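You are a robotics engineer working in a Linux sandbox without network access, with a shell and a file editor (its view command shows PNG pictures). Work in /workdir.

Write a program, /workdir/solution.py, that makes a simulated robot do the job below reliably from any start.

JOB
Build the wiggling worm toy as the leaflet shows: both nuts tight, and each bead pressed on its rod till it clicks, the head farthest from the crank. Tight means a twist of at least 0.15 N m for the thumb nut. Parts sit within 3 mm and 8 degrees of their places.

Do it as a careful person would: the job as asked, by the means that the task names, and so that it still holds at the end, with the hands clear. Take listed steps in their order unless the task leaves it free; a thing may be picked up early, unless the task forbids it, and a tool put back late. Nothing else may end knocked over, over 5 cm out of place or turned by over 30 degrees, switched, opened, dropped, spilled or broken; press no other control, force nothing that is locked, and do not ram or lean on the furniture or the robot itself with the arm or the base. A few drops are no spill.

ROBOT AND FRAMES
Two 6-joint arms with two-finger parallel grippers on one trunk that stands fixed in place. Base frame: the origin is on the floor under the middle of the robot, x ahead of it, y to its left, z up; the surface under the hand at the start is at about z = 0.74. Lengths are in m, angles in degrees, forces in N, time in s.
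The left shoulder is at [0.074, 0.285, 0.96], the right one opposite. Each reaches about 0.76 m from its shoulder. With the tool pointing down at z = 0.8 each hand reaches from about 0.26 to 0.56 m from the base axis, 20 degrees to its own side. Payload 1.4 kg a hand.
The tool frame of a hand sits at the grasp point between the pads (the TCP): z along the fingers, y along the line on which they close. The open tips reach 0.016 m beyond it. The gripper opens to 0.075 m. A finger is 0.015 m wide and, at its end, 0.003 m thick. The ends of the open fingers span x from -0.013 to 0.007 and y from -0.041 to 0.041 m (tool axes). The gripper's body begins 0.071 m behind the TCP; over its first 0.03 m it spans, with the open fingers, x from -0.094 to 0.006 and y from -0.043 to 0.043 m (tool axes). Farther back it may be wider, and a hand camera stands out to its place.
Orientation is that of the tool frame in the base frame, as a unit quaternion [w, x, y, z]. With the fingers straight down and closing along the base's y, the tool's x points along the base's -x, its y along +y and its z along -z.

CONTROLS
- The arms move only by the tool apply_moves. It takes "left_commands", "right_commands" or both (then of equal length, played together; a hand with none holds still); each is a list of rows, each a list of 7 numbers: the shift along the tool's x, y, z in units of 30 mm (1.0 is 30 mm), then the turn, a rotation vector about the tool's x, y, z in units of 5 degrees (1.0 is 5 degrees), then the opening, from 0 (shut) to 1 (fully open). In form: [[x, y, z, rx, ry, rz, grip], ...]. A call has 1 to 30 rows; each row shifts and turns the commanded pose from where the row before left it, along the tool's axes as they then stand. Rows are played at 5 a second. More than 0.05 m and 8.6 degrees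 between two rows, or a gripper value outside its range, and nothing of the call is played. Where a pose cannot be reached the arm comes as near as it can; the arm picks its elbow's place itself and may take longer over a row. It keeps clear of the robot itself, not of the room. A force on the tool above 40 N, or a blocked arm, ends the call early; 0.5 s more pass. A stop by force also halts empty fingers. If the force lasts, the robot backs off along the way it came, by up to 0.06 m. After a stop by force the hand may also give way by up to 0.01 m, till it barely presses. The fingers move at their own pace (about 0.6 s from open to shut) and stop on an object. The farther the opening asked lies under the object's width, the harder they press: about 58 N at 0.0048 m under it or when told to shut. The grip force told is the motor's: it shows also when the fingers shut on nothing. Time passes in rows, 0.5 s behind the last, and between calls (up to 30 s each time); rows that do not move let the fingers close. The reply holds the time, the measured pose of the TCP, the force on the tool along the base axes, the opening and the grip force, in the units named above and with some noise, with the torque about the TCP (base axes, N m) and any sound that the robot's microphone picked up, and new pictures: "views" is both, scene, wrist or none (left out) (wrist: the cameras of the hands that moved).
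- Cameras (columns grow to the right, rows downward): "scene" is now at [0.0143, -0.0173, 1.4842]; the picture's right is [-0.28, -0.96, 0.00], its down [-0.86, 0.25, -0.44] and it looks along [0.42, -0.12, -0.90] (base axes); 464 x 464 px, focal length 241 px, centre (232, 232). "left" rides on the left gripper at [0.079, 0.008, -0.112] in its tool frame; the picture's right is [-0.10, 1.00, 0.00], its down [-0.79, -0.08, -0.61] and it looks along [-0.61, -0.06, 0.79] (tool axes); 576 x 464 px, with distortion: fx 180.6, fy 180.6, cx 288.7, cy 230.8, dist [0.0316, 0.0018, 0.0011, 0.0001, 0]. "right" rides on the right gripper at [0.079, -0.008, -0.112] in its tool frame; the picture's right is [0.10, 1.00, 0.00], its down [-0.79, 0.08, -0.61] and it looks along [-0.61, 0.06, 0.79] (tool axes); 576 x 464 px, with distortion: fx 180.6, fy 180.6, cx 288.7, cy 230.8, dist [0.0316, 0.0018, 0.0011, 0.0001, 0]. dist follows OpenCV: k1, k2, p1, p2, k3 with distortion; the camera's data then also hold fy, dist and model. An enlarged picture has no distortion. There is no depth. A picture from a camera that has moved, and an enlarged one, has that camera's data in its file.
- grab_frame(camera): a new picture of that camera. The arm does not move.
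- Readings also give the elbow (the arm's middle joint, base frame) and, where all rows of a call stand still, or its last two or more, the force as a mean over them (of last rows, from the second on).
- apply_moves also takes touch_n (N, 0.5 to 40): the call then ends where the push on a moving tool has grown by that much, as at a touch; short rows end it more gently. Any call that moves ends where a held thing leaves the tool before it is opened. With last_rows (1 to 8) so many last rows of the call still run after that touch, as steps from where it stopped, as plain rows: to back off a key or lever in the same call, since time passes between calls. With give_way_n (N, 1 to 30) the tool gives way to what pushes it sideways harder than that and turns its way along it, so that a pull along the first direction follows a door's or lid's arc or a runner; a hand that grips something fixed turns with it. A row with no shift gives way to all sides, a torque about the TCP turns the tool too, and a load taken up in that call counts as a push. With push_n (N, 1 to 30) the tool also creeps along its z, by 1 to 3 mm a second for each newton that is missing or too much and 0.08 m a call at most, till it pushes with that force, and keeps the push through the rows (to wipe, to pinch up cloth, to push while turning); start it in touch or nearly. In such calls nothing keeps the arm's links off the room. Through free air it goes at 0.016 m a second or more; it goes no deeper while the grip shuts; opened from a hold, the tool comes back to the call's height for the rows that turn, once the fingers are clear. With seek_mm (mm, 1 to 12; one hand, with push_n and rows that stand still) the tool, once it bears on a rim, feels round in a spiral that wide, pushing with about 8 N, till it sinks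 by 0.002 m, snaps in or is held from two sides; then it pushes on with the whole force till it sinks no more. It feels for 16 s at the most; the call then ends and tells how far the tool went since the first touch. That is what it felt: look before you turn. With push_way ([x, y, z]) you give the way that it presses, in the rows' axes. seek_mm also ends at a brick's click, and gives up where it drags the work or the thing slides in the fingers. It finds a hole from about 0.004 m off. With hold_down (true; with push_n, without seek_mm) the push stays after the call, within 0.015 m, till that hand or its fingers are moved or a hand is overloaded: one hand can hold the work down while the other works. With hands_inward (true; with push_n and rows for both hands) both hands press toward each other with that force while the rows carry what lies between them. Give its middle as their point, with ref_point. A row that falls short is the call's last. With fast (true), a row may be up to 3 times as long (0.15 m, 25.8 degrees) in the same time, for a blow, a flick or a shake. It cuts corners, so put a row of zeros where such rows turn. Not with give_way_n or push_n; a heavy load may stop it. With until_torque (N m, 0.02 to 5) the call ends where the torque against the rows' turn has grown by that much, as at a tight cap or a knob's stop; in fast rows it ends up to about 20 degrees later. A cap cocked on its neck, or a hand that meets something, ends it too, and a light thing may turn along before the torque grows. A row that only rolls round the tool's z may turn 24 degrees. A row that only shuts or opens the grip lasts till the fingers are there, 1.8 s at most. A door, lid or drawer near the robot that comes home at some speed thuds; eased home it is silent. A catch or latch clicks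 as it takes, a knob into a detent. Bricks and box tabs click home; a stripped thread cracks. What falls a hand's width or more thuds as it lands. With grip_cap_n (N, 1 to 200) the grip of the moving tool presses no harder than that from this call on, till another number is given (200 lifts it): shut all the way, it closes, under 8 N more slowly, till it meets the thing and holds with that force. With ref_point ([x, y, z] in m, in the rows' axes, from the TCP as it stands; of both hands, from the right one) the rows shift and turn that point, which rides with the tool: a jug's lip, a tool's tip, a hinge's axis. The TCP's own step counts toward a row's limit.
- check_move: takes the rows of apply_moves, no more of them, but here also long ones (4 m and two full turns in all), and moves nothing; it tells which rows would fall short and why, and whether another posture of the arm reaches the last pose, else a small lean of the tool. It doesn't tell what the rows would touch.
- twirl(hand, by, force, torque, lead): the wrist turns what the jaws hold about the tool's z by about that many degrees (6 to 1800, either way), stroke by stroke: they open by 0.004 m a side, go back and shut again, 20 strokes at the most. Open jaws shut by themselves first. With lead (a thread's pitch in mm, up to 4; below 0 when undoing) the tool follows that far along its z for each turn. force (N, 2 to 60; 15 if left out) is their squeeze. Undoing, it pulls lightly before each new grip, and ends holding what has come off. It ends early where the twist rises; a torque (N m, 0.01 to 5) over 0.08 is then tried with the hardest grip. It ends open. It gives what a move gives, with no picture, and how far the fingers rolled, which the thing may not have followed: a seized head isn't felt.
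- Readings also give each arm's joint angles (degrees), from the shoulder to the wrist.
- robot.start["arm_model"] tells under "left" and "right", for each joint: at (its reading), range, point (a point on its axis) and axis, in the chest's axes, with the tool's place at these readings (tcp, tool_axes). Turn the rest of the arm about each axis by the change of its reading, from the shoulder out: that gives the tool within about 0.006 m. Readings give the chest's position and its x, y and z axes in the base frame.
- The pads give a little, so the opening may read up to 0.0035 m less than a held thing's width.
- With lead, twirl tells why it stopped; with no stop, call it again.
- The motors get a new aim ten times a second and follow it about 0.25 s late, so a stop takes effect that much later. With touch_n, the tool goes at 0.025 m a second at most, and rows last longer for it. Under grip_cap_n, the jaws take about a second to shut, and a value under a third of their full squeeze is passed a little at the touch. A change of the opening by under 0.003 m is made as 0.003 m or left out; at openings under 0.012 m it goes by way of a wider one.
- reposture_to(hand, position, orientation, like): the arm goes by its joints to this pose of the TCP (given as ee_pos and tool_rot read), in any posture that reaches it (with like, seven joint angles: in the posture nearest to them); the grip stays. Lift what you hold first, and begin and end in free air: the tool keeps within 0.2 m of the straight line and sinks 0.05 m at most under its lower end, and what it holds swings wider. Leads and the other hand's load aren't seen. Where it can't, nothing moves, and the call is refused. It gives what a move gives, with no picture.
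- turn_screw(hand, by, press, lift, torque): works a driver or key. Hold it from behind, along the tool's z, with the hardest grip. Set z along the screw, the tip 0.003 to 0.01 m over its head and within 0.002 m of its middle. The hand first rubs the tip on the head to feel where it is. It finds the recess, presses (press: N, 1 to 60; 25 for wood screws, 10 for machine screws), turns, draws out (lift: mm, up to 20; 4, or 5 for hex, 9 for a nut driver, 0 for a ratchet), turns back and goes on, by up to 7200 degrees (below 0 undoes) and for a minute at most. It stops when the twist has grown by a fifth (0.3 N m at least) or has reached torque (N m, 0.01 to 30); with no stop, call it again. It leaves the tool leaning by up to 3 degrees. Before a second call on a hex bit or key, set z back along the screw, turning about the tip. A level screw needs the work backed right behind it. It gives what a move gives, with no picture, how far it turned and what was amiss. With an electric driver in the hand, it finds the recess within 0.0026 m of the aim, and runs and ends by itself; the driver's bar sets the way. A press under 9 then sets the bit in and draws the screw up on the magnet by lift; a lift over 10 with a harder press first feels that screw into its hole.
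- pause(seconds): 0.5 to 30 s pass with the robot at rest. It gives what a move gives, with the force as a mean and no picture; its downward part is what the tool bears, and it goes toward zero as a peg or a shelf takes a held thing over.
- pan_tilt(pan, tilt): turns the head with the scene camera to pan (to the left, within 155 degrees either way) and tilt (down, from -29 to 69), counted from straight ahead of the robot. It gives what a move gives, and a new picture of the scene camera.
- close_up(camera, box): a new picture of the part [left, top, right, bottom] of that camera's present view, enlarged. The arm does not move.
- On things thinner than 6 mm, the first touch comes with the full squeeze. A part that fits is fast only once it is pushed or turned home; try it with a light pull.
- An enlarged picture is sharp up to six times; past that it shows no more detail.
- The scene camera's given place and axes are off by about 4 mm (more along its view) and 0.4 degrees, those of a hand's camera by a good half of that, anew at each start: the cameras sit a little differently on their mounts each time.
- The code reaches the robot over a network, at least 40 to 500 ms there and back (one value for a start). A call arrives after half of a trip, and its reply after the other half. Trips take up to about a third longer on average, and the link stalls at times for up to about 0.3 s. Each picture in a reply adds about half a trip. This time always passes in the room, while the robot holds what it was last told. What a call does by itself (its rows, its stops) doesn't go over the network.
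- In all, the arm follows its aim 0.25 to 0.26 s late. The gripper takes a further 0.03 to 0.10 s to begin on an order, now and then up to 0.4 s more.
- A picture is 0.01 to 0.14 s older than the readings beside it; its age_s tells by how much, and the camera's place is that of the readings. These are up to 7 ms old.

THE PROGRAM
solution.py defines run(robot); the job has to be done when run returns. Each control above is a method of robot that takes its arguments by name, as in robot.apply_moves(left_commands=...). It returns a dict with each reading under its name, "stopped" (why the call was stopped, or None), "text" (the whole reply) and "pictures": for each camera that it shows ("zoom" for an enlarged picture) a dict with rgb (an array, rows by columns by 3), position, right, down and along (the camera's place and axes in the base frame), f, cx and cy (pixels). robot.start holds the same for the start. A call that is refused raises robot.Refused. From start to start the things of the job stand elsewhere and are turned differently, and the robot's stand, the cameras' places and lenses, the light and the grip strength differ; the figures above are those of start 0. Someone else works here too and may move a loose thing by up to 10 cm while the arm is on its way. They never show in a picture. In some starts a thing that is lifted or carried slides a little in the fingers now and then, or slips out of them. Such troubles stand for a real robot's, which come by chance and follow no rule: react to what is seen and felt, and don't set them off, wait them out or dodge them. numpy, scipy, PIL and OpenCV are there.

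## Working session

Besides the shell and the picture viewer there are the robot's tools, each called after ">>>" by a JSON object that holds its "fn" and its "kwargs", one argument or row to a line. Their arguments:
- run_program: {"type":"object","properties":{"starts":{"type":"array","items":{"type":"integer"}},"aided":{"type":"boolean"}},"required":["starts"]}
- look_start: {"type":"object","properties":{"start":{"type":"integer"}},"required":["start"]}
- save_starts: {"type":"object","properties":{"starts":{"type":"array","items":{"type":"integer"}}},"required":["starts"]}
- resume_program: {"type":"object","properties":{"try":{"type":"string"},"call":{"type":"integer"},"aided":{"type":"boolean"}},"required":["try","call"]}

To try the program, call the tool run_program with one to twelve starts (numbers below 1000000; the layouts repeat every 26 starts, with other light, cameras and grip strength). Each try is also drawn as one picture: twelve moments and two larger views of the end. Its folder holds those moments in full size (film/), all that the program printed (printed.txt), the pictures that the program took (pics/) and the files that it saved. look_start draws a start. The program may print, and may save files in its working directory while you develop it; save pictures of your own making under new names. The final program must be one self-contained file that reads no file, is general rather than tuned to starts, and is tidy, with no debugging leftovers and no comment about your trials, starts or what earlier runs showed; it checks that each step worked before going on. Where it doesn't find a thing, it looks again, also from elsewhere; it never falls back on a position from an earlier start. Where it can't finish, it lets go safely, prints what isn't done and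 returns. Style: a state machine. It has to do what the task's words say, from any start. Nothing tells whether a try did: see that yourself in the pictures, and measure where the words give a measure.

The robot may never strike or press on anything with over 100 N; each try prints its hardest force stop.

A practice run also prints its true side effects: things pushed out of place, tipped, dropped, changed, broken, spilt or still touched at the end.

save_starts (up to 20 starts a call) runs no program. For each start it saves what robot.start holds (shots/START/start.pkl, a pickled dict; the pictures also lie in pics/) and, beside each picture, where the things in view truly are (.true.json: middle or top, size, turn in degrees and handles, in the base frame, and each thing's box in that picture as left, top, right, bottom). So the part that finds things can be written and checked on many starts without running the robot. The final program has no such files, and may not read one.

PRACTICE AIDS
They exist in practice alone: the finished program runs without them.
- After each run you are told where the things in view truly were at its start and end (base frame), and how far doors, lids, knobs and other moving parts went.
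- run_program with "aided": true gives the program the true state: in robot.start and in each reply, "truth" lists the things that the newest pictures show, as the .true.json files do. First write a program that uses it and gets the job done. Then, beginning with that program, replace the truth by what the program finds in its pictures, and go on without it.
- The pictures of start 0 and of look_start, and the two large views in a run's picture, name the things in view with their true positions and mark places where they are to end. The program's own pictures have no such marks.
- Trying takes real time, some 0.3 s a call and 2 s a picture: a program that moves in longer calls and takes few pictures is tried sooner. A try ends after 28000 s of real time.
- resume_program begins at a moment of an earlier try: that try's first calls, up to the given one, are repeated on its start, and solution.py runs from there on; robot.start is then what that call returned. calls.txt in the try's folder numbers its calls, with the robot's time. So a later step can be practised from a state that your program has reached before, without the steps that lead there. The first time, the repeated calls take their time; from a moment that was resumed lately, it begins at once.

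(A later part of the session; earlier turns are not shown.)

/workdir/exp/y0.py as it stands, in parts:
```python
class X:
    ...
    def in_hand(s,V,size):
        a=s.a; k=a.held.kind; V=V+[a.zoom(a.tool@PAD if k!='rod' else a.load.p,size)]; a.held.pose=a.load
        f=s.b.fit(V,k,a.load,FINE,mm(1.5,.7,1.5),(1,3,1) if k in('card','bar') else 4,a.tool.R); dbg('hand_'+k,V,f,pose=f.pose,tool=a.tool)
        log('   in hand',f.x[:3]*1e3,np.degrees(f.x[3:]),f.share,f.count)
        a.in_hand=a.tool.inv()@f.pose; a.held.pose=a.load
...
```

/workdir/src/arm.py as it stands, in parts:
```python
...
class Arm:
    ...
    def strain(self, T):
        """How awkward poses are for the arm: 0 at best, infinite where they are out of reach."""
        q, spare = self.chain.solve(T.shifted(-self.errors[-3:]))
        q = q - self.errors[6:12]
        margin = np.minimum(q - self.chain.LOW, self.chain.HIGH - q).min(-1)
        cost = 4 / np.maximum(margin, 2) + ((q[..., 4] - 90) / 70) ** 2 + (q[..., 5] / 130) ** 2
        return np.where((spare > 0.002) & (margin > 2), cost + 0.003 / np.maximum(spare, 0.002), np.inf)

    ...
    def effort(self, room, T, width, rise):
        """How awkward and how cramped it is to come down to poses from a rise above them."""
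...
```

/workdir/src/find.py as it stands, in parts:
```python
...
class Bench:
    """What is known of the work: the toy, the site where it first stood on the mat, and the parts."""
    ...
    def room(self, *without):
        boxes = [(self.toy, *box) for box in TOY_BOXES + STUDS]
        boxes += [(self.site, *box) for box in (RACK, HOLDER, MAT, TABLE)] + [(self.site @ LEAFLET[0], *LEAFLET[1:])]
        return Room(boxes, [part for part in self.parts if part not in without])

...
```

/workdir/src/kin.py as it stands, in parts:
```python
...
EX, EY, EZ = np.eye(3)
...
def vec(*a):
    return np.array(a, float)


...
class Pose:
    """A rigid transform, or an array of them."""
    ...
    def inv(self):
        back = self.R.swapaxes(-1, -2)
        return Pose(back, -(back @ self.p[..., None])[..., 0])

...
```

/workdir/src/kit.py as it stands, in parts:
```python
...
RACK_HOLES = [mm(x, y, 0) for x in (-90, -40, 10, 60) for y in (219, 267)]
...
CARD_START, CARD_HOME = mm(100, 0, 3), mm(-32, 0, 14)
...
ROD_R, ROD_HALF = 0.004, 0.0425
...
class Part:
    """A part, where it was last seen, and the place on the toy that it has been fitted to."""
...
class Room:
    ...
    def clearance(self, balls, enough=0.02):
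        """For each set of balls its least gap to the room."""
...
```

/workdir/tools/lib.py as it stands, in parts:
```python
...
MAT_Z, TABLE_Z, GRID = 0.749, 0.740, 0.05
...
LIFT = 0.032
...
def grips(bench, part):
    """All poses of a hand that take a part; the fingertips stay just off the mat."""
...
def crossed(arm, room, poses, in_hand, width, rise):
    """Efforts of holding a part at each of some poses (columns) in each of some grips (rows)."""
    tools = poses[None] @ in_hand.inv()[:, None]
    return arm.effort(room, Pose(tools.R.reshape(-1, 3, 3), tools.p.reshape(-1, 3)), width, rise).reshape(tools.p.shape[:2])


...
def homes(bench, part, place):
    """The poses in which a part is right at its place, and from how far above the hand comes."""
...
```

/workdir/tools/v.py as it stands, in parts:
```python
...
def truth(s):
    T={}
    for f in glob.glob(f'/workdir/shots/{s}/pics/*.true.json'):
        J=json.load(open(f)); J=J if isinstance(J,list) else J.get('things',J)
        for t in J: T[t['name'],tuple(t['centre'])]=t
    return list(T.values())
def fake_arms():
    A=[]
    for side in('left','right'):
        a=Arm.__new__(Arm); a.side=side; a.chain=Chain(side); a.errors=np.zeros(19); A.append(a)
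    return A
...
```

```bash
cd /workdir && cat exp/y0.py exp/y1.py exp/y2.py exp/y3.py exp/y4.py exp/y5.py; cat tools/t.py tools/v.py tools/build.py tools/show.py tools/d.py tools/lg
```

```text
class X:
    def __init__(s,robot):
        s.robot=robot; s.arms=[Arm(robot,k) for k in ('left','right')]
        for a in s.arms: a.travel(Room(),a.rest)
        h=s.h=Head(robot,s.arms); h.turn(0,57)
        over=h.zoom(vec(.48,0,MAT_Z),.9); toy=rough_toy(over)
        V=[h.zoom(toy@vec(dx,dy,0),.36) for dx in (-.11,.1) for dy in (-.3,-.06,.18)]
        mat=find_mat(V,toy.p); P,_=fit_grid(V,mat,h.pose,.01,.5)
        d=h.pose.p-P.p; d=(d-.8*P.R[:,2]*d[2]/P.R[2,2])*(1,1,0); mat=mat.shifted(d); h.pose=P.shifted(d)
        for v in V+[over]: h.place(v)
        b=Bench(rough_toy(over)); b=s.b=Bench(b.fit(V,'frame',b.toy,mm(10,8,6,4,3,2,1,.7),mm(10,10,0),(0,0,3)).pose)
        b.parts=[Part('card',b.site@Pose(None,CARD_START))]+[Part('rod',b.site@Pose(None,h+ROD_HALF*EZ)) for h in RACK_HOLES]
        b.parts+=[Part('bar',f.pose) for f in b.find_bar(V)]
        for k in ('nut',)+BEADS: b.parts+=[Part(k,f.pose) for f in b.find_round(V,k)]
        log(b.site.p*1e3,len(b.parts))
        for a in s.arms:
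            a.mat=mat; g=a.chain.sign
            for i,(x,y,z,yaw,pitch) in enumerate(((-.08,-.17,.2,0,15),(-.07,-.1,.15,60,25),(-.07,-.03,.14,20,35))):
                a.travel(b.room(),b.site@Pose(tool_axes(g*yaw,pitch),(x,g*y,z))); a.look()
                if i==0: a.find_fingers()
            a.travel(b.room(),a.rest)
    def show(s,tag):
        a=s.a; log(tag,'tool',(s.b.toy.inv()@a.tool).p*1e3,'aim-read',(a.aim.p-a.chain.pose(a.q).p)*1e3,'F',a.force,'M',a.moment,'w',a.width*1e3,a.reply[a.side+'_gripper_force'])
    def pick(s,part,goals,lift,entry,size):
        b=s.b
        for k in range(3):
            t=time.process_time(); plan=best_plan(s.arms,b.room(part),part,grasps(b,part),goals,lift,entry); a=s.a=plan.arm; g=plan.grasp
            log('PLAN',part.kind,a.side,plan.cost,a.angles(g.tool),angle(g.tool.R[:,2],-EZ),time.process_time()-t)
            for o in s.arms:
                if o is not a and o.tool.gap(o.rest)[0]>.03: o.travel(b.room(),o.rest)
            a.opening=g.width+(.03 if part.kind in('rod','card') else .02)
            assert a.travel(b.room(),g.tool.shifted(lift*EZ))
            V=[a.look(),a.zoom(g.tool@PAD,size)]
            flat=part.kind!='card' and part.kind!='rod'
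            f=b.fit(V,part.kind,part.pose,ROUGH,mm(4,4,.5),(3,3,15 if part.kind=='nut' else 2)); dbg('pick_'+part.kind,V,f,pose=f.pose,toy=b.toy)
            log('seen',(f.pose.p-part.pose.p)*1e3,np.degrees(rotvec(f.pose.R@part.pose.R.T)),f.share,f.count)
            if f.share>.45: break
            F=b.find_round(V[:1],part.kind,part.pose.p,.12); log('search',len(F)); part.pose=F[0].pose
        T=f.pose@part.pose.inv()@g.tool; part.pose=f.pose
        a.opening=g.width+.012
        a.settle(T.shifted(.018*EZ),.0015); a.move(T.shifted(.004*EZ),.04); a.look(); a.settle(T,.001,tries=3); s.show('at'); log('miss',(a.tool.p-T.p)*1e3)
        a.grip(0); s.show('gripped')
        a.held=part; a.in_hand=Pose(g.in_hand.R,(a.tool.inv()@T@g.in_hand).p*(1,0,1))
        a.move(T.shifted(lift*EZ),.04); s.show('lifted'); s.in_hand([a.look()],size)
        return plan.goal
    def views(s): return [s.a.look(),s.h.zoom(s.b.toy@mm(0,0,60),.35)]
    def in_hand(s,V,size):
        a=s.a; k=a.held.kind; V=V+[a.zoom(a.tool@PAD if k!='rod' else a.load.p,size)]; a.held.pose=a.load
        f=s.b.fit(V,k,a.load,FINE,mm(1.5,.7,1.5),(1,3,1) if k in('card','bar') else 4,a.tool.R); dbg('hand_'+k,V,f,pose=f.pose,tool=a.tool)
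        log('   in hand',f.x[:3]*1e3,np.degrees(f.x[3:]),f.share,f.count)
        a.in_hand=a.tool.inv()@f.pose; a.held.pose=a.load
    def put(s,goal,entry,keys,size,depth=.007):
        a,b=s.a,s.b; goal=b.toy.inv()@goal; keys=np.array(keys)
        s.goal,s.keys=goal,keys; at,err=s.at,s.err
        assert a.travel(b.room(a.held),at(entry+.012)); V=s.views(); a.held.pose=a.load; b.track_toy(V); s.in_hand(V,size)
        for k in range(5):
            a.settle(at(entry+.003),points=a.in_hand@keys); a.look(); a.settle(at(entry+.003),points=a.in_hand@keys); err('hover')
            a.move(at(entry-depth),.015,free=False); e=err('peck')
            V=s.views(); s.in_hand(V,size); b.track_toy(V); e=err('peck seen')
            if e[:,2].max()<entry*1e3-3 or a.held.kind not in('card','bar','rod'): break
    def at(s,h): return (s.b.toy@s.goal).shifted(h*EZ)@s.a.in_hand.inv()
    def err(s,tag): e=(s.a.load@s.keys-s.b.toy@s.goal@s.keys)*1e3; log(tag,*e,'F',s.a.force); return e
    def release(s,place,gap=.006):
        a,b=s.a,s.b; part=a.held; part.pose=a.load; a.grip(a.width+gap+.002); a.held=None; part.place=place; s.show('open')
        a.move(a.tool.shifted(.03*EZ),.04); V=s.views(); b.track_toy(V)
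        f=b.fit(V,part.kind,part.pose,ROUGH,.003,2); part.pose=f.pose; log('placed',(b.toy.inv()@f.pose).p*1e3,np.degrees(rotvec(b.toy.R.T@f.pose.R)),f.share,truth_near(f.pose.p)); dbg('placed',V,f,pose=f.pose,toy=b.toy)
def save(s,name='ck'):
    import types; m=types.ModuleType(__name__); m.__dict__.update(globals()); old=sys.modules.get(__name__); sys.modules[__name__]=m
    class P(pickle.Pickler):
        def persistent_id(self,o): return 'robot' if isinstance(o,Spy) else None
    P(open(f"{name}{_LOG['calls']}.pkl",'wb')).dump(s); log('CHECKPOINT',_LOG['calls'])
def restore(robot,run,n):
    import types; m=types.ModuleType(__name__); m.__dict__.update(globals()); sys.modules[__name__]=m
    class U(pickle.Unpickler):
        def persistent_load(self,i): return robot
    _LOG['calls']=n
    return U(open(f'/workdir/runs/{run}/ck{n}.pkl','rb')).load()
def run(robot):
    s=X(Spy(robot)); b=s.b; save(s)
    g=s.pick(b.loose('card')[0],[(b.toy@Pose(None,CARD_HOME),0)],.032,.034,.12)
    s.put(g,.022,[mm(0,118,0),mm(0,-118,0)],.12); s.a.move(s.at(-.004),.02,free=False); s.err('down'); s.release(0,.004); save(s)
    g=s.pick(b.loose('bar')[0],[(b.toy@Pose(None,mm(0,0,83)),0)],.035,.045,.12)
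    s.put(g,.033,[mm(0,146,-9),mm(0,-146,-9)],.12); s.a.move(s.at(.012),.02,free=False); s.err('down');s.a.move(s.at(-.004),.02,free=False); s.err('down'); s.release(0); save(s)
    g=s.pick(b.loose('nut')[0],[(b.toy@Pose(R,mm(0,-146,98.5)),0) for R in ROUND],.03,.027,.06); save(s)
    s.put(g,.015,[mm(0,0,-6.5)],.06); save(s)
def see(s,tag,nut):
    a,b=s.a,s.b
    V=s.views(); b.track_toy(V); V=[V[0],a.zoom(nut.pose.p,.06)]
    f=max((b.fit(V,'nut',nut.pose@Pose(turn(EZ,y)),FINE,.002,(1,1,10)) for y in (0,15)),key=lambda f:f.share); nut.pose=f.pose; dbg('nut',V,f,pose=f.pose)
    P=b.toy.inv()@f.pose; stud=b.toy@mm(0,-146,100)
    tq=(a.moment+np.cross(a.tool.p-stud,a.force))[2]; S=b.site.inv()@b.toy
    log(tag,'nut',P.p*1e3-(0,-146,98.5),'yaw',wrap(np.degrees(rotvec(P.R)[2]),30),f.share,'F',a.force,'Mz',tq,'toy',S.p[:2]*1e3,np.degrees(rotvec(S.R)[2]),'w',a.width*1e3,a.reply[a.side+'_gripper_force'])
    return P.p[2]*1e3-98.5
def run(robot):
    s=restore(Spy(robot),'013_start15',160); a,b=s.a,s.b; nut=a.held
    b.fitted('bar',0).pose=b.toy@Pose(None,mm(0,0,83))
    a.push(a.tool,-3*EZ,a.load.p); nut.pose=a.load; nut.place=1; see(s,'pushed',nut)
    R0=a.tool.R; R0=swing(R0[:,1],R0[:,1]*(1,1,0))@R0; home=b.toy@mm(0,-146,0)
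    def at(deg,c): R=turn(EZ,deg)@R0; return Pose(R,vec(c[0],c[1],nut.pose.p[2]+.003)-R@PAD)
    def arc(d0,d1,c0,c1,**k):
        n=int(abs(d1-d0)/8)+1
        return a.follow([a.angles(at(d0+(d1-d0)*(i+1)/n,c0+(c1-c0)*(i+1)/n)) for i in range(n)],**k)
    log([(d,round(a.strain(at(d,home)),1),round(a.clearance(b.room(nut),at(d,home),.036)*1e3,1)) for d in range(-150,151,30)])
    arc(0,-60,home,home,free=False); last=see(s,'turn',nut)
    for k in range(22):
        a.grip(.036); c=nut.pose.p.copy(); arc(-60,60,home,c); a.grip(0,6)
        arc(60,-60,c,home,free=False,until_torque=.15); h=see(s,'turn',nut)
        if a.reply['stopped'] or (h<1 and h>last-.15): break
        if h<.9: save(s)
        last=h
    save(s)
def see(s,tag,nut):
    a,b=s.a,s.b
    V=s.views(); b.track_toy(V); V=[V[0],a.zoom(nut.pose.p,.06)]
    f=max((b.fit(V,'nut',Pose(swing(nut.pose.R[:,2],EZ)@nut.pose.R@turn(EZ,y),nut.pose.p),FINE,.002,(0,0,10)) for y in (0,15)),key=lambda f:f.share); nut.pose=f.pose; dbg('nut',V,f,pose=f.pose)
    P=b.toy.inv()@f.pose; stud=b.toy@mm(0,-146,100)
    tq=(a.moment+np.cross(a.tool.p-stud,a.force))[2]; S=b.site.inv()@b.toy
    log(tag,'nut',P.p*1e3-(0,-146,98.5),'yaw',wrap(np.degrees(rotvec(P.R)[2]),30),f.share,'F',a.force,'Mz',tq,'toy',S.p[:2]*1e3,np.degrees(rotvec(S.R)[2]),'lag',np.degrees(rotvec(a.aim.R@a.chain.pose(a.q).R.T))[2],'w',a.width*1e3,a.reply[a.side+'_gripper_force'])
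    return P.p[2]*1e3-98.5

def run(robot):
    s=restore(Spy(robot),'017_start15',287); a,b=s.a,s.b; nut=a.held
    R0=turn(EZ,65)@a.tool.R; R0=swing(R0[:,1],R0[:,1]*(1,1,0))@R0; home=nut.pose.p.copy()
    def at(deg,c): R=turn(EZ,deg)@R0; return Pose(R,vec(c[0],c[1],nut.pose.p[2]+.003)-R@PAD)
    def arc(d0,d1,c0,c1,**k):
        n=int(abs(d1-d0)/8)+1
        return a.follow([a.angles(at(d0+(d1-d0)*(i+1)/n,c0+(c1-c0)*(i+1)/n)) for i in range(n)],**k)

    a.grip(.036); arc(-65,38,home,home); arc(38,30,home,home,wait=4); see(s,'free',nut); home=nut.pose.p.copy(); a.settle(at(30,home)); a.grip(0); a.send([a.aim]*4); see(s,'grip',nut)
    arc(30,-5,home,home,free=False); see(s,'turn',nut)
    for k in range(22):
        arc(-5-2*k,-7-2*k,home,home,free=False,wait=5)
        tq=(a.moment+np.cross(a.tool.p-home,a.force))[2]
        if tq>.07 or k%5==0: see(s,f'step{k}',nut)
        else: log(k,tq)
        if abs(np.degrees(rotvec(b.site.R.T@b.toy.R)[2]))>5: break
    a.grip(.036); a.send([a.aim]*4); see(s,'open',nut); save(s)
def rod_home(i):
    c=CAMS[i]; return vec(0,c[1],c[2]+np.sqrt(CAM_R**2-max(abs(c[0])-.003,0)**2)+ROD_HALF)
def run(robot):
    s=restore(Spy(robot),'019_start15',380); a,b=s.a,s.b; a.held=None
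    a.move(a.tool.shifted(.03*EZ),.04)
    for i in (7,6,5):
        rod=min(b.loose('rod'),key=lambda r:r.pose.p[0]+.5*r.pose.p[1])
        home=rod_home(i); entry=BAR_TOP-home[2]+ROD_HALF
        g=s.pick(rod,[(b.toy@Pose(R,home),0) for R in ROUND],.035,entry+.012,.12)
        s.put(g,entry,[mm(0,0,-42.5)],.12,.005); s.a.move(s.at(.012),.02,free=False); s.err('down');s.a.move(s.at(-.002),.02,free=False); s.err('down'); s.release(i); save(s)
    i=7; top=rod_home(i)+ROD_HALF*EZ
    bead=min(b.loose('grey'),key=lambda r:-r.pose.p[1])
    g=s.pick(bead,[(b.toy@Pose(R,top),0) for R in ROUND],.03,.03,.06); save(s)
    s.put(g,BEAD_FLAT,[mm(0,0,-12.5)],.06,.005); save(s)
def run(robot):
    s=restore(Spy(robot),'020_start15',488); a,b=s.a,s.b; rod=b.fitted('rod',7); bead=a.held
    def see(tag):
        V=s.views(); s.in_hand(V,.09); b.track_toy(V[:2]); s.err(tag)
        s.robot.grab_frame(camera='scene')
        log('      ',[(t['name'],t['centre'],t.get('tilt')) for t in _LOG['truth'] if norm((np.array(t['centre'])-rod.pose.p)[:2])<.016],[k for k in a.reply if not k.startswith(('left','right','chest','t','head','pictures','stopped'))])
    V0=s.h.zoom(rod.pose.p,.2)
    s.goal=Pose(b.toy.R.T@a.load.R,b.toy.inv()@rod.pose@(ROD_HALF*EZ)); s.goal.R=swing(s.goal.R[:,2],EZ)@s.goal.R; s.keys=np.array([mm(0,0,-12.5)])
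    s.goal=min((s.goal@Pose(R) for R in ROUND),key=lambda g:a.strain(b.toy@g.shifted(.035*EZ)@a.in_hand.inv()))
    assert a.travel(b.room(bead),s.at(.035))
    V=[V0,a.look(),a.zoom(rod.pose@(.03*EZ),.09)]; f=b.fit(V,'rod',rod.pose,ROUGH[2:],.002,(3,3,0)); dbg('rod',V,f,pose=f.pose); rod.pose=f.pose
    P=b.toy.inv()@f.pose; log('rod',P.p*1e3,P@(ROD_HALF*EZ)*1e3,angle(P.R[:,2],EZ),f.share,f.error*1e3)
    s.goal.p=P@(ROD_HALF*EZ); s.in_hand(V[1:2],.06)
    pts=a.in_hand@s.keys
    a.settle(s.at(.0155),points=pts); a.look(); a.settle(s.at(.0155),points=pts); s.err('hover')
    a.move(s.at(.008),.015,free=False); s.err('peck'); see('peck seen'); save(s)
    for F in (2,4,6,9,12,15):
        T=s.at(0); T=T.shifted((a.tool.p-T.p)*EZ)
        a.push(T,-F*EZ,a.load.p,rows=2,wait=4); see(f'held {F}')
    log(a.reply['text'].replace('\n',' | '))
    T=s.at(0); T=T.shifted((a.tool.p-T.p)*EZ); a.push(T,0*EZ,a.load.p); see('eased'); save(s)
from v import *
ch=Chain('left'); q=vec(20,30,100,20,70,40); print(ch.solve(ch.pose(q))[0],ch.forearm(q)[0],ch.joints(q)[0][3])
A=fake_arms()
for s in (0,15,14,2,1,4,13,12,9,18,21):
    T=truth(s); card=[t for t in T if t['name']=='grass card'][0]; b=Bench(Pose(None,vec(card['centre'][0]-.1,card['centre'][1],MAT_Z)))
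    b.parts=[Part('card',b.site@Pose(None,CARD_START))]+[Part('rod',b.site@Pose(None,h+ROD_HALF*EZ)) for h in RACK_HOLES]
    for t in T:
        k={'guide bar':'bar','thumb nut':'nut'}.get(t['name'])
        if k: b.parts.append(Part(k,Pose(turn(EY,-t.get('tilt',0))@turn(EZ,t['yaw']+90),t['centre'])))
    out=[]; t0=time.time()
    for kind,place in [('card',0),('bar',0),('nut',0),('nut',1)]+[('rod',i) for i in range(7,-1,-1)]+[('grey',i) for i in(1,3,5,7)]+[('blue',i) for i in (2,4,6)]+[('head',0)]:
        if kind in BEADS: b.parts.append(Part(kind,b.site@Pose(None,mm(-60,-260,12.5))))
        if not b.loose(kind): continue
        part=b.loose(kind)[0]; p=direct_plan(A,b,part,place); out.append(f"{kind[0]}{place}:{describe(p)}")
        part.pose,part.place=b.home(kind,place)[0],place
    print(s,b.site.p[:2],' '.join(out),round(time.time()-t0,1))
import sys,glob,pickle
sys.path.insert(0,'/workdir/tools')
from lib import *
from d import mont,draw
def views(run,pat):
    f=sorted(glob.glob(f'/workdir/runs/{run}/dbg/*{pat}*.pkl'))[0]
    V,extra=pickle.load(open(f,'rb')); out=[]
    for v in V:
        im=cv2.imdecode(v['jpg'],1)[...,::-1].copy()
        w=View(dict(rgb=im,f=v['f'],cx=v['c'][0]+.5,cy=v['c'][1]+.5,right=v['R'][:,0],down=v['R'][:,1],along=v['R'][:,2],position=v['p']))
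        w.blocked=np.unpackbits(v['blocked'])[:w.h*w.w].reshape(w.h,w.w).astype(np.float32); out.append(w)
    return out,{k:Pose(*v) if isinstance(v,tuple) else v for k,v in extra.items()}
from d import load
import json
SITES=pickle.load(open('/workdir/tools/sites.pkl','rb'))
def survey(s):
    out=[]
    for d in load(f'007_start{s}'):
        if d['tag'] in('finger',''): continue
        v=View(d); v.pose=Pose(*d['pose']); v.tag=d['tag']; out.append(v)
    return out
def truth(s):
    T={}
    for f in glob.glob(f'/workdir/shots/{s}/pics/*.true.json'):
        J=json.load(open(f)); J=J if isinstance(J,list) else J.get('things',J)
        for t in J: T[t['name'],tuple(t['centre'])]=t
    return list(T.values())
def fake_arms():
    A=[]
    for side in('left','right'):
        a=Arm.__new__(Arm); a.side=side; a.chain=Chain(side); a.errors=np.zeros(19); A.append(a)
    return A
def describe(p):
    if not p: return '-'
    G=p.goal@p.in_hand.inv(); f=lambda T:np.degrees(np.arcsin(-T.R[2,0]))
    return f"{p.arm.side[0]}{p.cost:.1f}/{f(G):.0f}"+(f"l{np.degrees(np.arcsin(abs(p.tool.R[2,1]))):.0f}" if abs(p.tool.R[2,1])>.03 else '')
import sys,os
mode=sys.argv[1]; os.chdir('/workdir')
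names=['head','kin']+(['dev'] if mode!='final' else [])+['view','fit','kit','find','arm','plan','job']
s=''.join(open(f'src/{n}.py').read() for n in names if os.path.exists(f'src/{n}.py'))
if mode=='final': s=''.join(l for l in s.splitlines(True) if not l.rstrip().endswith('# DEV'))
for extra in sys.argv[2:]: s+='\n'+(open(extra).read() if extra.endswith('.py') else extra+'\n')
compile(s,'solution.py','exec')
open('solution.py' if mode!='lib' else 'tools/lib.py','w').write(s)
print(len(s.splitlines()),'lines')
"""show.py run pattern... : montage of dbg views with fit marks"""
import sys,glob,pickle,cv2,numpy as np
sys.path.insert(0,'/workdir/tools')
from d import mont
args=sys.argv[1:]; opt={a.split('=')[0]:float(a.split('=')[1]) for a in args if '=' in a}; args=[a for a in args if '=' not in a]
ims=[];labels=[]
for pat in args[1:]:
    for f in sorted(glob.glob(f'/workdir/runs/{args[0]}/dbg/*{pat}*.pkl')):
        V,extra=pickle.load(open(f,'rb'))
        if 'v' in opt: V=[V[int(opt['v'])]]
        for v in V:
            im=cv2.imdecode(v['jpg'],1)[...,::-1].copy()
            if v['marks'] is not None and opt.get('m',1):
                for p,g in zip(*v['marks']): cv2.circle(im,(int(p[0]*8),int(p[1]*8)),9,(0,255,255) if g else (255,0,255),-1,cv2.LINE_AA,3)
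            if v['pts'] is not None and opt.get('m',1):
                c=(np.array(v['pts'])-v['p'])@v['R']; uv=v['f']*c[:,:2]/np.maximum(c[:,2:],1e-3)+v['c']
                for p in np.clip(uv,-1e4,1e4): cv2.circle(im,(int(p[0]*8),int(p[1]*8)),9,(255,255,255),-1,cv2.LINE_AA,3)
            ims.append(im[::-1,::-1] if im.shape[1]>500 else im); labels.append(f.split('/')[-3][-7:]+' '+f.split('/')[-1][:-4])
n=int(opt.get('n',12)); k=int(opt.get('k',0))
print(len(ims)); mont(ims[k:k+n],int(opt.get('c',3)),opt.get('s',.85),labels=labels[k:k+n])
import pickle,sys,numpy as np,cv2
from PIL import Image,ImageDraw
np.set_printoptions(precision=2,suppress=True,linewidth=200)
def load(r): return pickle.load(open(f'/workdir/runs/{r}/data.pkl','rb'))
def mont(ims,cols,sc=1,out='/workdir/v/a.png',labels=None):
    ims=[Image.fromarray(np.ascontiguousarray(i).astype(np.uint8)).convert('RGB') for i in ims]
    ims=[i.resize((int(i.width*sc),int(i.height*sc)),Image.LANCZOS) for i in ims]
    w=max(i.width for i in ims); h=max(i.height for i in ims)
    M=Image.new('RGB',(w*cols,h*((len(ims)+cols-1)//cols))); d=ImageDraw.Draw(M)
    for k,i in enumerate(ims):
        M.paste(i,((k%cols)*w,(k//cols)*h)); d.text(((k%cols)*w+3,(k//cols)*h+3),str(labels[k] if labels else k),fill=(255,255,0))
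    M.save(out)
def draw(view,fit=None,pts=None,sc=2,crop=None):
    im=cv2.resize(view.rgb,None,fx=sc,fy=sc,interpolation=cv2.INTER_CUBIC)
    def dot(p,c): cv2.circle(im,tuple(int(round(x)) for x in np.clip((np.array(p)+.5)*sc*8-4,-1e5,1e5)),10,c,-1,cv2.LINE_AA,3)
    if pts is not None:
        for p in view.project(pts): dot(p,(255,0,255))
    if fit is not None and fit.count:
        k=0
        for v,rows,found in fit.marks:
            if v is view:
                for p,g in zip(found,fit.good[k:]): dot(p,(0,255,255) if g else (255,0,0))
            k+=len(rows)
    if crop is not None:
        u,v=view.project(crop[0])*sc; h=crop[1]; im=cv2.getRectSubPix(im,(2*h,2*h),(float(u),float(v)))
    return im
#!/bin/bash
# lg run [grep -v pattern]
grep -vE "${2:- look }" /workdir/runs/$1/log.txt | sed 's/  */ /g; s/\[ /[/g; s/ \]/]/g' | cut -c1-${3:-220}
```

View /workdir/start0/pics/000_scene.png

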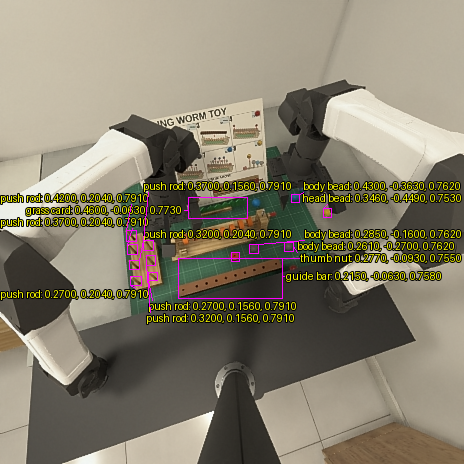

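```bash
cd /workdir && python3 tools/build.py lib && cat > tools/t.py <<'E'
from v import *
A=fake_arms()
for s in (15,9):
    T=truth(s); card=[t for t in T if t['name']=='grass card'][0]; b=Bench(Pose(None,vec(card['centre'][0]-.1,card['centre'][1],MAT_Z)))
    b.parts=[Part('card',b.site@Pose(None,CARD_START))]+[Part('rod',b.site@Pose(None,h+ROD_HALF*EZ)) for h in RACK_HOLES]
    part=b.parts[0]; room=b.room(part); o=grips(b,part); goals,rise=homes(b,part,0)
    print(len(o.costs),rise)
    for arm in A:
        tk=o.costs+arm.effort(room,o.tools,o.width+.012,LIFT); live=np.isfinite(tk)
        c=crossed(arm,room,goals,o.in_hand,o.width+.003,rise)[:,0]
        G=goals[0]@o.in_hand.inv()
        pit=lambda T:np.unique(np.degrees(np.arcsin(-T.R[:,2,0])).round())
        print(arm.side,live.sum(),np.isfinite(c).sum(),np.isfinite(arm.strain(o.tools)).sum(),np.isfinite(arm.strain(G)).sum(),arm.clearance(room,o.tools,.015).max(),arm.clearance(room,G,.006).max())
E
python3 tools/t.py; diff src_old/kit.py src/kit.py | head -60
```

```text
1341 lines
1530 0.03370000000000001
left 490 0 614 765 0.008280714874551528 0.0005000000000001332
right 275 0 373 585 0.008280714874551528 0.0005000000000001332
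1530 0.03370000000000001
left 0 0 2 270 0.008280714874551528 0.0005000000000001887
right 35 0 48 783 0.008280714874551528 0.0005000000000001887
17,19c17,20
< CAMS = [mm(6 * np.sin(i * np.pi / 3), 105 - 30 * i, 44 + 6 * np.cos(i * np.pi / 3)) for i in range(8)]
< CAM_R = 0.016
< CRANK = (mm(-9, -192, 32), mm(9, -158, 72))
---
> ROD_Y = list(mm(*range(105, -106, -30)))
> SHAFT_Z, CAM_R, CAM_HALF, CAM_THROW = 0.044, 0.016, 0.007, 0.006
> CAMSHAFT = (mm(-20, -112, 24), mm(20, 112, 64))
> CRANK = (mm(-24, -192, 20), mm(24, -158, 72))
29d29
< ROD_Y = [c[1] for c in CAMS]
36c36
< BEAD_R, BEAD_FLAT = 0.014, 0.0125
---
> BEAD_R, BEAD_FLAT, BEAD_SEAT = 0.014, 0.0125, 0.004
37a38
> THICKNESS = {"card": 0.003, "bar": 0.018, "nut": 0.025, "rod": 2 * ROD_R, **{kind: 2 * BEAD_R for kind in BEADS}}
39c40,45
< TOY_BOXES = FRAME_BOXES + [CRANK] + [(c - mm(14, 7, 14), c + mm(14, 7, 14)) for c in CAMS]
---
> TOY_BOXES = FRAME_BOXES + [CRANK, CAMSHAFT]
> 
> 
> def cam_middles(phase):
>     a = phase + np.arange(8) * np.pi / 3
>     return np.c_[CAM_THROW * np.sin(a), ROD_Y, SHAFT_Z + CAM_THROW * np.cos(a)]
86c92
<     ends = [ring(s * (ROD_HALF - 0.0004) * EZ, EZ, ROD_R - 0.0004, 16) for s in (-1, 1)]
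---
>     ends = [ring(s * (ROD_HALF - 0.00065) * EZ, EZ, ROD_R - 0.0001, 16) for s in (-1, 1)]
137c143,144
<     return np.c_[pose @ balls[:, :3], balls[:, 3]]
---
>     middles = pose @ balls[:, :3]
>     return np.concatenate([middles, np.broadcast_to(balls[:, 3:], middles[..., :1].shape)], -1)
145,156c152,169
<         solids = [(pose.R, pose @ ((lo + hi) / 2), (hi - lo) / 2, 0.0) for pose, lo, hi in boxes]
<         solids += [(part.pose.R, part.pose @ BULK[part.kind][0], *BULK[part.kind][1:]) for part in parts]
<         self.R, self.middle, self.half, self.radius = (np.array(a) for a in zip(*solids))
< 
<     def gaps(self, points, which=slice(None)):
<         d = np.abs((points[None] - self.middle[which, None]) @ self.R[which]) - self.half[which, None]
<         return np.linalg.norm(np.maximum(d, 0), axis=2) + np.minimum(d.max(2), 0) - self.radius[which, None]
< 
<     def clearance(self, balls):
<         middle = (balls[:, :3].min(0) + balls[:, :3].max(0)) / 2
<         near = self.gaps(middle[None])[:, 0] < np.max(np.linalg.norm(balls[:, :3] - middle, axis=1) + balls[:, 3]) + 0.02
<         return float(np.min(self.gaps(balls[:, :3], near) - balls[:, 3], initial=0.02))
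---
>         self.solids = [(pose.R, pose @ ((lo + hi) / 2), (hi - lo) / 2, 0.0) for pose, lo, hi in boxes]
>         self.solids += [(part.pose.R, part.pose @ BULK[part.kind][0], *BULK[part.kind][1:]) for part in parts]
> 
>     def clearance(self, balls, enough=0.02):
>         """For each set of balls its least gap to the room."""
>         def gaps(points, R, middle, half, radius):
>             d = np.abs((points - middle) @ R) - half
>             return np.linalg.norm(np.maximum(d, 0), axis=-1) + np.minimum(d.max(-1), 0) - radius
> 
>         points, radii = balls[..., :3], balls[..., 3]
>         least = np.full(len(balls), enough)
```

```bash
cd /workdir && grep -hE "gripped|lifted|in hand|seen|placed|peck|down" runs/013_start15/log.txt | sed 's/  */ /g; s/\[ /[/g' | cut -c1-200 | head -50; grep -h TEXT runs/0{09,10,17,20,21,23}*/log.txt | cut -c1-260 | sed 's/^[^T]*//' | sort | uniq -c | sort -rn | head
```

```text
[35 58] seen [-1.3 -0.1 0.05] [0.05 2.13 -0.06] 0.671 216
[43 67] gripped tool [100.68 3.07 40.03] aim-read [-0.02 0.47 0.86] F [1.05 -0.64 -0.11] M [-0.02 -0.01 0. ] w 2.4 51.1
[44 69] lifted tool [100.26 3.54 68.53] aim-read [0.9 -0.13 3.73] F [-8.5 3.8 -1.2] M [-0.04 -0.07 0.03] w 2.4 51.0
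[46 69] in hand [0.5 0.18 -1.01] [-0.12 1.19 0.1 ] 0.869 93
[50 73] in hand [-1.47 -0.12 0.18] [0.11 -0.97 -0.07] 0.856 249
[56 80] peck [1.14 0.25 20.07] [0.65 0.25 19.87] F [-0.3 0.2 1. ]
[59 80] in hand [-0.07 0.01 -0.03] [-0.05 -0.09 0. ] 0.83 239
[59 80] peck seen [0.69 -0.54 20.56] [0.28 -0.54 21.31] F [-0.3 0.2 1. ]
[63 84] peck [2.52 -1.02 21.54] [2.45 -1.02 23.18] F [-0.3 -0.4 2.5]
[66 84] in hand [0.02 -0.05 0.05] [0.06 0.09 -0.02] 0.842 245
[66 84] peck seen [2.04 -2.19 21.87] [1.65 -2.19 23.86] F [-0.3 -0.4 2.5]
[74 93] peck [-0.24 -1.58 17.5 ] [0.29 -1.57 19.37] F [-2.5 1.9 2.5]
[77 93] in hand [0.16 0.02 0.12] [0.01 0.01 0.12] 0.809 229
[77 93] peck seen [0.44 -1.12 17.41] [0.64 -1.1 20.39] F [-2.5 1.9 2.5]
[81 98] peck [2.22 -0.99 21.35] [3.07 -0.98 22.33] F [0.8 0.2 2.4]
[84 98] in hand [-0.04 -0.02 -0.16] [-0.01 0.09 -0.1 ] 0.828 240
[84 98] peck seen [1.94 -1.56 21.95] [2.88 -1.55 23.14] F [0.8 0.2 2.4]
[92 106] peck [0.84 -0.82 18.21] [1.21 -0.81 20.1 ] F [0.4 0.9 1.9]
[95 106] in hand [-0.13 0.26 -0.57] [-0.31 -0.28 0.2 ] 0.801 229
[95 106] peck seen [0.6 -1.54 18.03] [0.41 -1.51 21.77] F [0.4 0.9 1.9]
[96 109] down [-1.04 -1.24 7.92] [-0.51 -1.2 12.14] F [-3.5 3.6 7.3]
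[100 112] placed [-34.2 -0.63 18.35] [-0.36 3.91 -0.15] 0.536 ('grass card', array([6.07, -3.03, 16.65]), {'yaw': -90.0, 'tilt': 0})
[104 125] seen [0.58 -0.71 -0.06] [0.65 0.12 0.35] 0.569 178
[111 132] gripped tool [-144.66 -2.39 19.33] aim-read [0.14 -0.41 -1.35] F [0.16 1.31 0.84] M [-0.08 0.02 -0.02] w 31.3 50.9
[112 134] lifted tool [-147.2 -5.41 51.86] aim-read [0.78 1.1 2.54] F [-0.9 -1. -2.3] M [0.07 0.01 0.01] w 31.3 50.9
[114 134] in hand [0.94 -0.01 0.88] [0.46 0.34 0.32] 0.493 135
[118 138] in hand [0.27 0.13 0.85] [-0.32 -0.05 0.12] 0.664 303
[127 148] peck [1.13 -0.76 29.06] [0.6 -0.76 27.62] F [3.7 5. 0.7]
[130 148] in hand [-0.12 -0.21 -0.88] [-0.01 -0.03 0. ] 0.635 296
[130 148] peck seen [-0.31 -0.2 29.32] [-0.26 -0.19 27.62] F [3.7 5. 0.7]
[131 150] down [0.28 0.66 15.39] [-0.01 0.67 13.71] F [-0.4 0. 0.6]
[132 152] down [0.61 -0.38 0.48] [-0.24 -0.39 -0.66] F [1.1 1. 1.2]
[136 155] placed [-0.14 0.17 83.53] [0.1 -0.51 -0.17] 0.643 ('guide bar', array([3.56, -4.2 , -0.53]), {'yaw': -90.0, 'tilt': 0})
[139 160] seen [0. -1.52 -0.66] [1.5 0.92 1.07] 0.707 106
[146 167] gripped tool [-92.34 -162.25 18.53] aim-read [-0.33 -1.67 -0.76] F [0.57 0.23 0.42] M [-0.04 0.04 -0.02] w 24.3 50.7
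[147 169] lifted tool [-92.6 -163.93 48.05] aim-read [2.18 0.28 2.22] F [-0.5 -0.6 -3. ] M [0.06 -0.04 -0.01] w 24.3 51.0
[149 169] in hand [-0.92 0.11 2.31] [-0.09 0.73 0.23] 0.846 88
[153 173] in hand [-0.06 -0. 0.19] [0.03 0.33 -0.11] 0.861 99
[157 177] peck [0.22 0.12 6.84] F [0. 0.9 0.5]
[160 177] in hand [0.36 -0.06 -0.42] [-0.09 0.32 -0.09] 0.922 107
[160 177] peck seen [-0.33 -0.19 7.38] F [0. 0.9 0.5]
     24 TEXT stops so far: 1, the hardest at 42 N
      7 TEXT right hand out of reach, approached as far as the arm can: row 1 (row 1: the arm would meet the robot's body; short by 0.006 m and 1.0 degrees) | stops so far: 1, the hardest at 42 N
      4 TEXT right hand out of reach, approached as far as the arm can: row 1 (row 1: the arm would meet the robot's body; short by 0.007 m and 1.0 degrees) | stops so far: 1, the hardest at 42 N
      2 TEXT right hand out of reach, approached as far as the arm can: row 1 (row 1: the arm would meet the robot's body; short by 0.007 m and 1.0 degrees)
      2 TEXT right hand out of reach, approached as far as the arm can: row 1 (row 1: the arm would meet the robot's body; short by 0.006 m and 1.0 degrees)
      1 TEXT stops so far: 1, the hardest at 42 N | stopped in row 3 (right hand): the force on the tool passed its limit at 42 N (the readings are from after the stop); the commanded pose is now the measured one
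      1 TEXT stopped in row 2 (right hand): the force on the tool changed by as much as was asked; the commanded pose now lies on the row's line, as far along as the tool got
      1 TEXT stopped in row 10 (right hand): the torque grew by the amount asked; the commanded pose is now the measured one
      1 TEXT right hand out of reach, approached as far as the arm can: row 3 (row 3: the arm would meet the robot's body; short by 0.007 m and 1.0 degrees) | stops so far: 1, the hardest at 42 N
      1 TEXT right hand out of reach, approached as far as the arm can: row 2 (row 2: the arm would meet the robot's body; short by 0.005 m and 1.0 degrees)
```

```bash
cd /workdir && tools/lg 019_start15 ' look | toy bar|TEXT' 230 | head -40; tools/lg 017_start15 ' look | toy bar|TEXT' 200 | tail -8
```

```text
[293 405] free nut [0.61 -1.03 0.42] yaw -9.42 0.813 F [2.8 0.82 0.1] Mz 0.018 toy [-5.8 -1.64] -1.917 lag -0.199 w 35.9 0.0
[301 412] grip nut [0.68 -1.03 0.35] yaw -9.406 0.868 F [-0.87 -0.17 0.91] Mz -0.013 toy [-6.12 -1.54] -2.044 lag -0.252 w 24.3 50.8
[305 414] turn nut [0.75 -0.66 -0.07] yaw -13.634 0.804 F [1.4 1.3 1.2] Mz 0.041 toy [-6.12 -1.53] -2.04 lag -0.932 w 24.3 51.0
[309 417] step0 nut [0.71 -0.67 0.02] yaw 11.071 0.817 F [-0.03 -0.3 0.94] Mz 0.021 toy [-6.13 -1.54] -2.068 lag -0.757 w 24.3 50.8
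[310 420] 1 0.024
[311 421] 2 0.054
[312 423] 3 0.014
[313 425] 4 0.054
[317 427] step5 nut [0.91 -0.56 -0.22] yaw 2.384 0.803 F [-1.6 -1.44 0.62] Mz 0.06 toy [-6.08 -1.55] -2.059 lag -0.679 w 24.3 51.1
[321 429] step6 nut [1.24 -0.43 -0.45] yaw 1.784 0.803 F [-1.96 -1.42 0.61] Mz 0.09 toy [-6.1 -1.56] -2.065 lag -0.759 w 24.3 50.6
[322 432] 7 0.056
[323 434] 8 0.047
[327 435] step9 nut [1.24 -0.47 -0.45] yaw -2.871 0.766 F [1.33 -0.58 1.8] Mz 0.073 toy [-6.11 -1.46] -2.06 lag -0.627 w 24.3 51.1
[331 438] step10 nut [1.13 -0.51 -0.39] yaw -4.728 0.737 F [-2.29 -2. 0.62] Mz 0.072 toy [-6.1 -1.47] -2.062 lag -0.963 w 24.3 51.2
[335 440] step11 nut [1.05 -0.62 -0.35] yaw -7.456 0.737 F [-0.93 -2.08 0.94] Mz 0.094 toy [-6.11 -1.46] -2.068 lag -0.779 w 24.3 50.8
[339 443] step12 nut [1.23 -0.51 -0.48] yaw -8.739 0.753 F [0.38 -0.99 0.89] Mz 0.113 toy [-6.13 -1.43] -2.065 lag -0.939 w 24.3 51.1
[343 445] step13 nut [1.43 -0.52 -0.64] yaw -10.742 0.753 F [-0.84 -1.68 0.25] Mz 0.093 toy [-6.21 -1.46] -2.102 lag -0.769 w 24.3 50.9
[347 448] step14 nut [1.17 -0.54 -0.45] yaw -12.15 0.776 F [-1.36 -0.92 0.64] Mz 0.131 toy [-6.21 -1.52] -2.116 lag -1.576 w 24.3 50.9
[351 450] step15 nut [1.22 -0.65 -0.45] yaw -13.952 0.763 F [-0.39 -1.68 0.34] Mz 0.164 toy [-6.26 -1.47] -2.148 lag -1.399 w 24.3 51.5
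[355 453] step16 nut [1.33 -0.63 -0.49] yaw 14.017 0.75 F [-0.75 -1.58 0.43] Mz 0.193 toy [-6.27 -1.4] -2.155 lag -1.619 w 24.3 50.8
[359 456] step17 nut [1.27 -0.67 -0.51] yaw 12.27 0.779 F [-1.6 -2.52 0.34] Mz 0.245 toy [-6.28 -1.41] -2.153 lag -1.601 w 24.3 50.4
[363 458] step18 nut [1. -0.67 -0.34] yaw 10.878 0.789 F [-2.41 -3.04 0.17] Mz 0.185 toy [-6.38 -1.34] -2.209 lag -1.842 w 24.3 50.9
[367 460] step19 nut [0.95 -0.61 -0.29] yaw 9.967 0.763 F [-1.24 -1.78 1.57] Mz 0.343 toy [-6.12 -1.47] -2.312 lag -1.963 w 24.3 51.1
[371 463] step20 nut [0.71 -0.53 -0.2] yaw 1.217 0.753 F [-0.59 -1.68 0.85] Mz 0.223 toy [-5.05 -1.56] -3.003 lag -2.099 w 24.3 50.8
[375 466] step21 nut [0.96 -0.69 -0.27] yaw 7.268 0.747 F [-1.66 -2.64 0.4] Mz 0.465 toy [-3.44 -1.96] -3.821 lag -2.094 w 24.3 51.0
[380 469] open nut [0.82 -0.65 -0.25] yaw 6.735 0.825 F [-0.5 -0.95 0.5] Mz 0.051 toy [-3.53 -1.99] -3.825 lag -0.713 w 36.2 0.0
[380 469] CHECKPOINT 380
[273 372] CHECKPOINT 273
[280 385] turn nut [-0.78 -0.27 0.47] yaw -11.044 0.857 F [-3.5 -2.6 1.7] Mz 0.04 toy [-5.31 -1.96] -1.746 w 25.1 6.2
[280 385] CHECKPOINT 280
[287 398] turn nut [-1.04 -0.61 0.26] yaw -5.98 0.857 F [-2.5 -2.3 1.6] Mz 0.048 toy [-5.06 -1.67] -1.661 w 24.8 9.0
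[287 398] CHECKPOINT 287
[291 410] STOPPED stopped in row 10 (right hand): the torque grew by the amount asked; the commanded pose is now the measured one
[294 410] turn nut [-0.51 -1.03 0.34] yaw -14.388 0.769 F [-1.2 -0.3 0.] Mz -0.061 toy [-5.49 -1.68] -1.886 w 24.8 5.1
[294 410] CHECKPOINT 294
```

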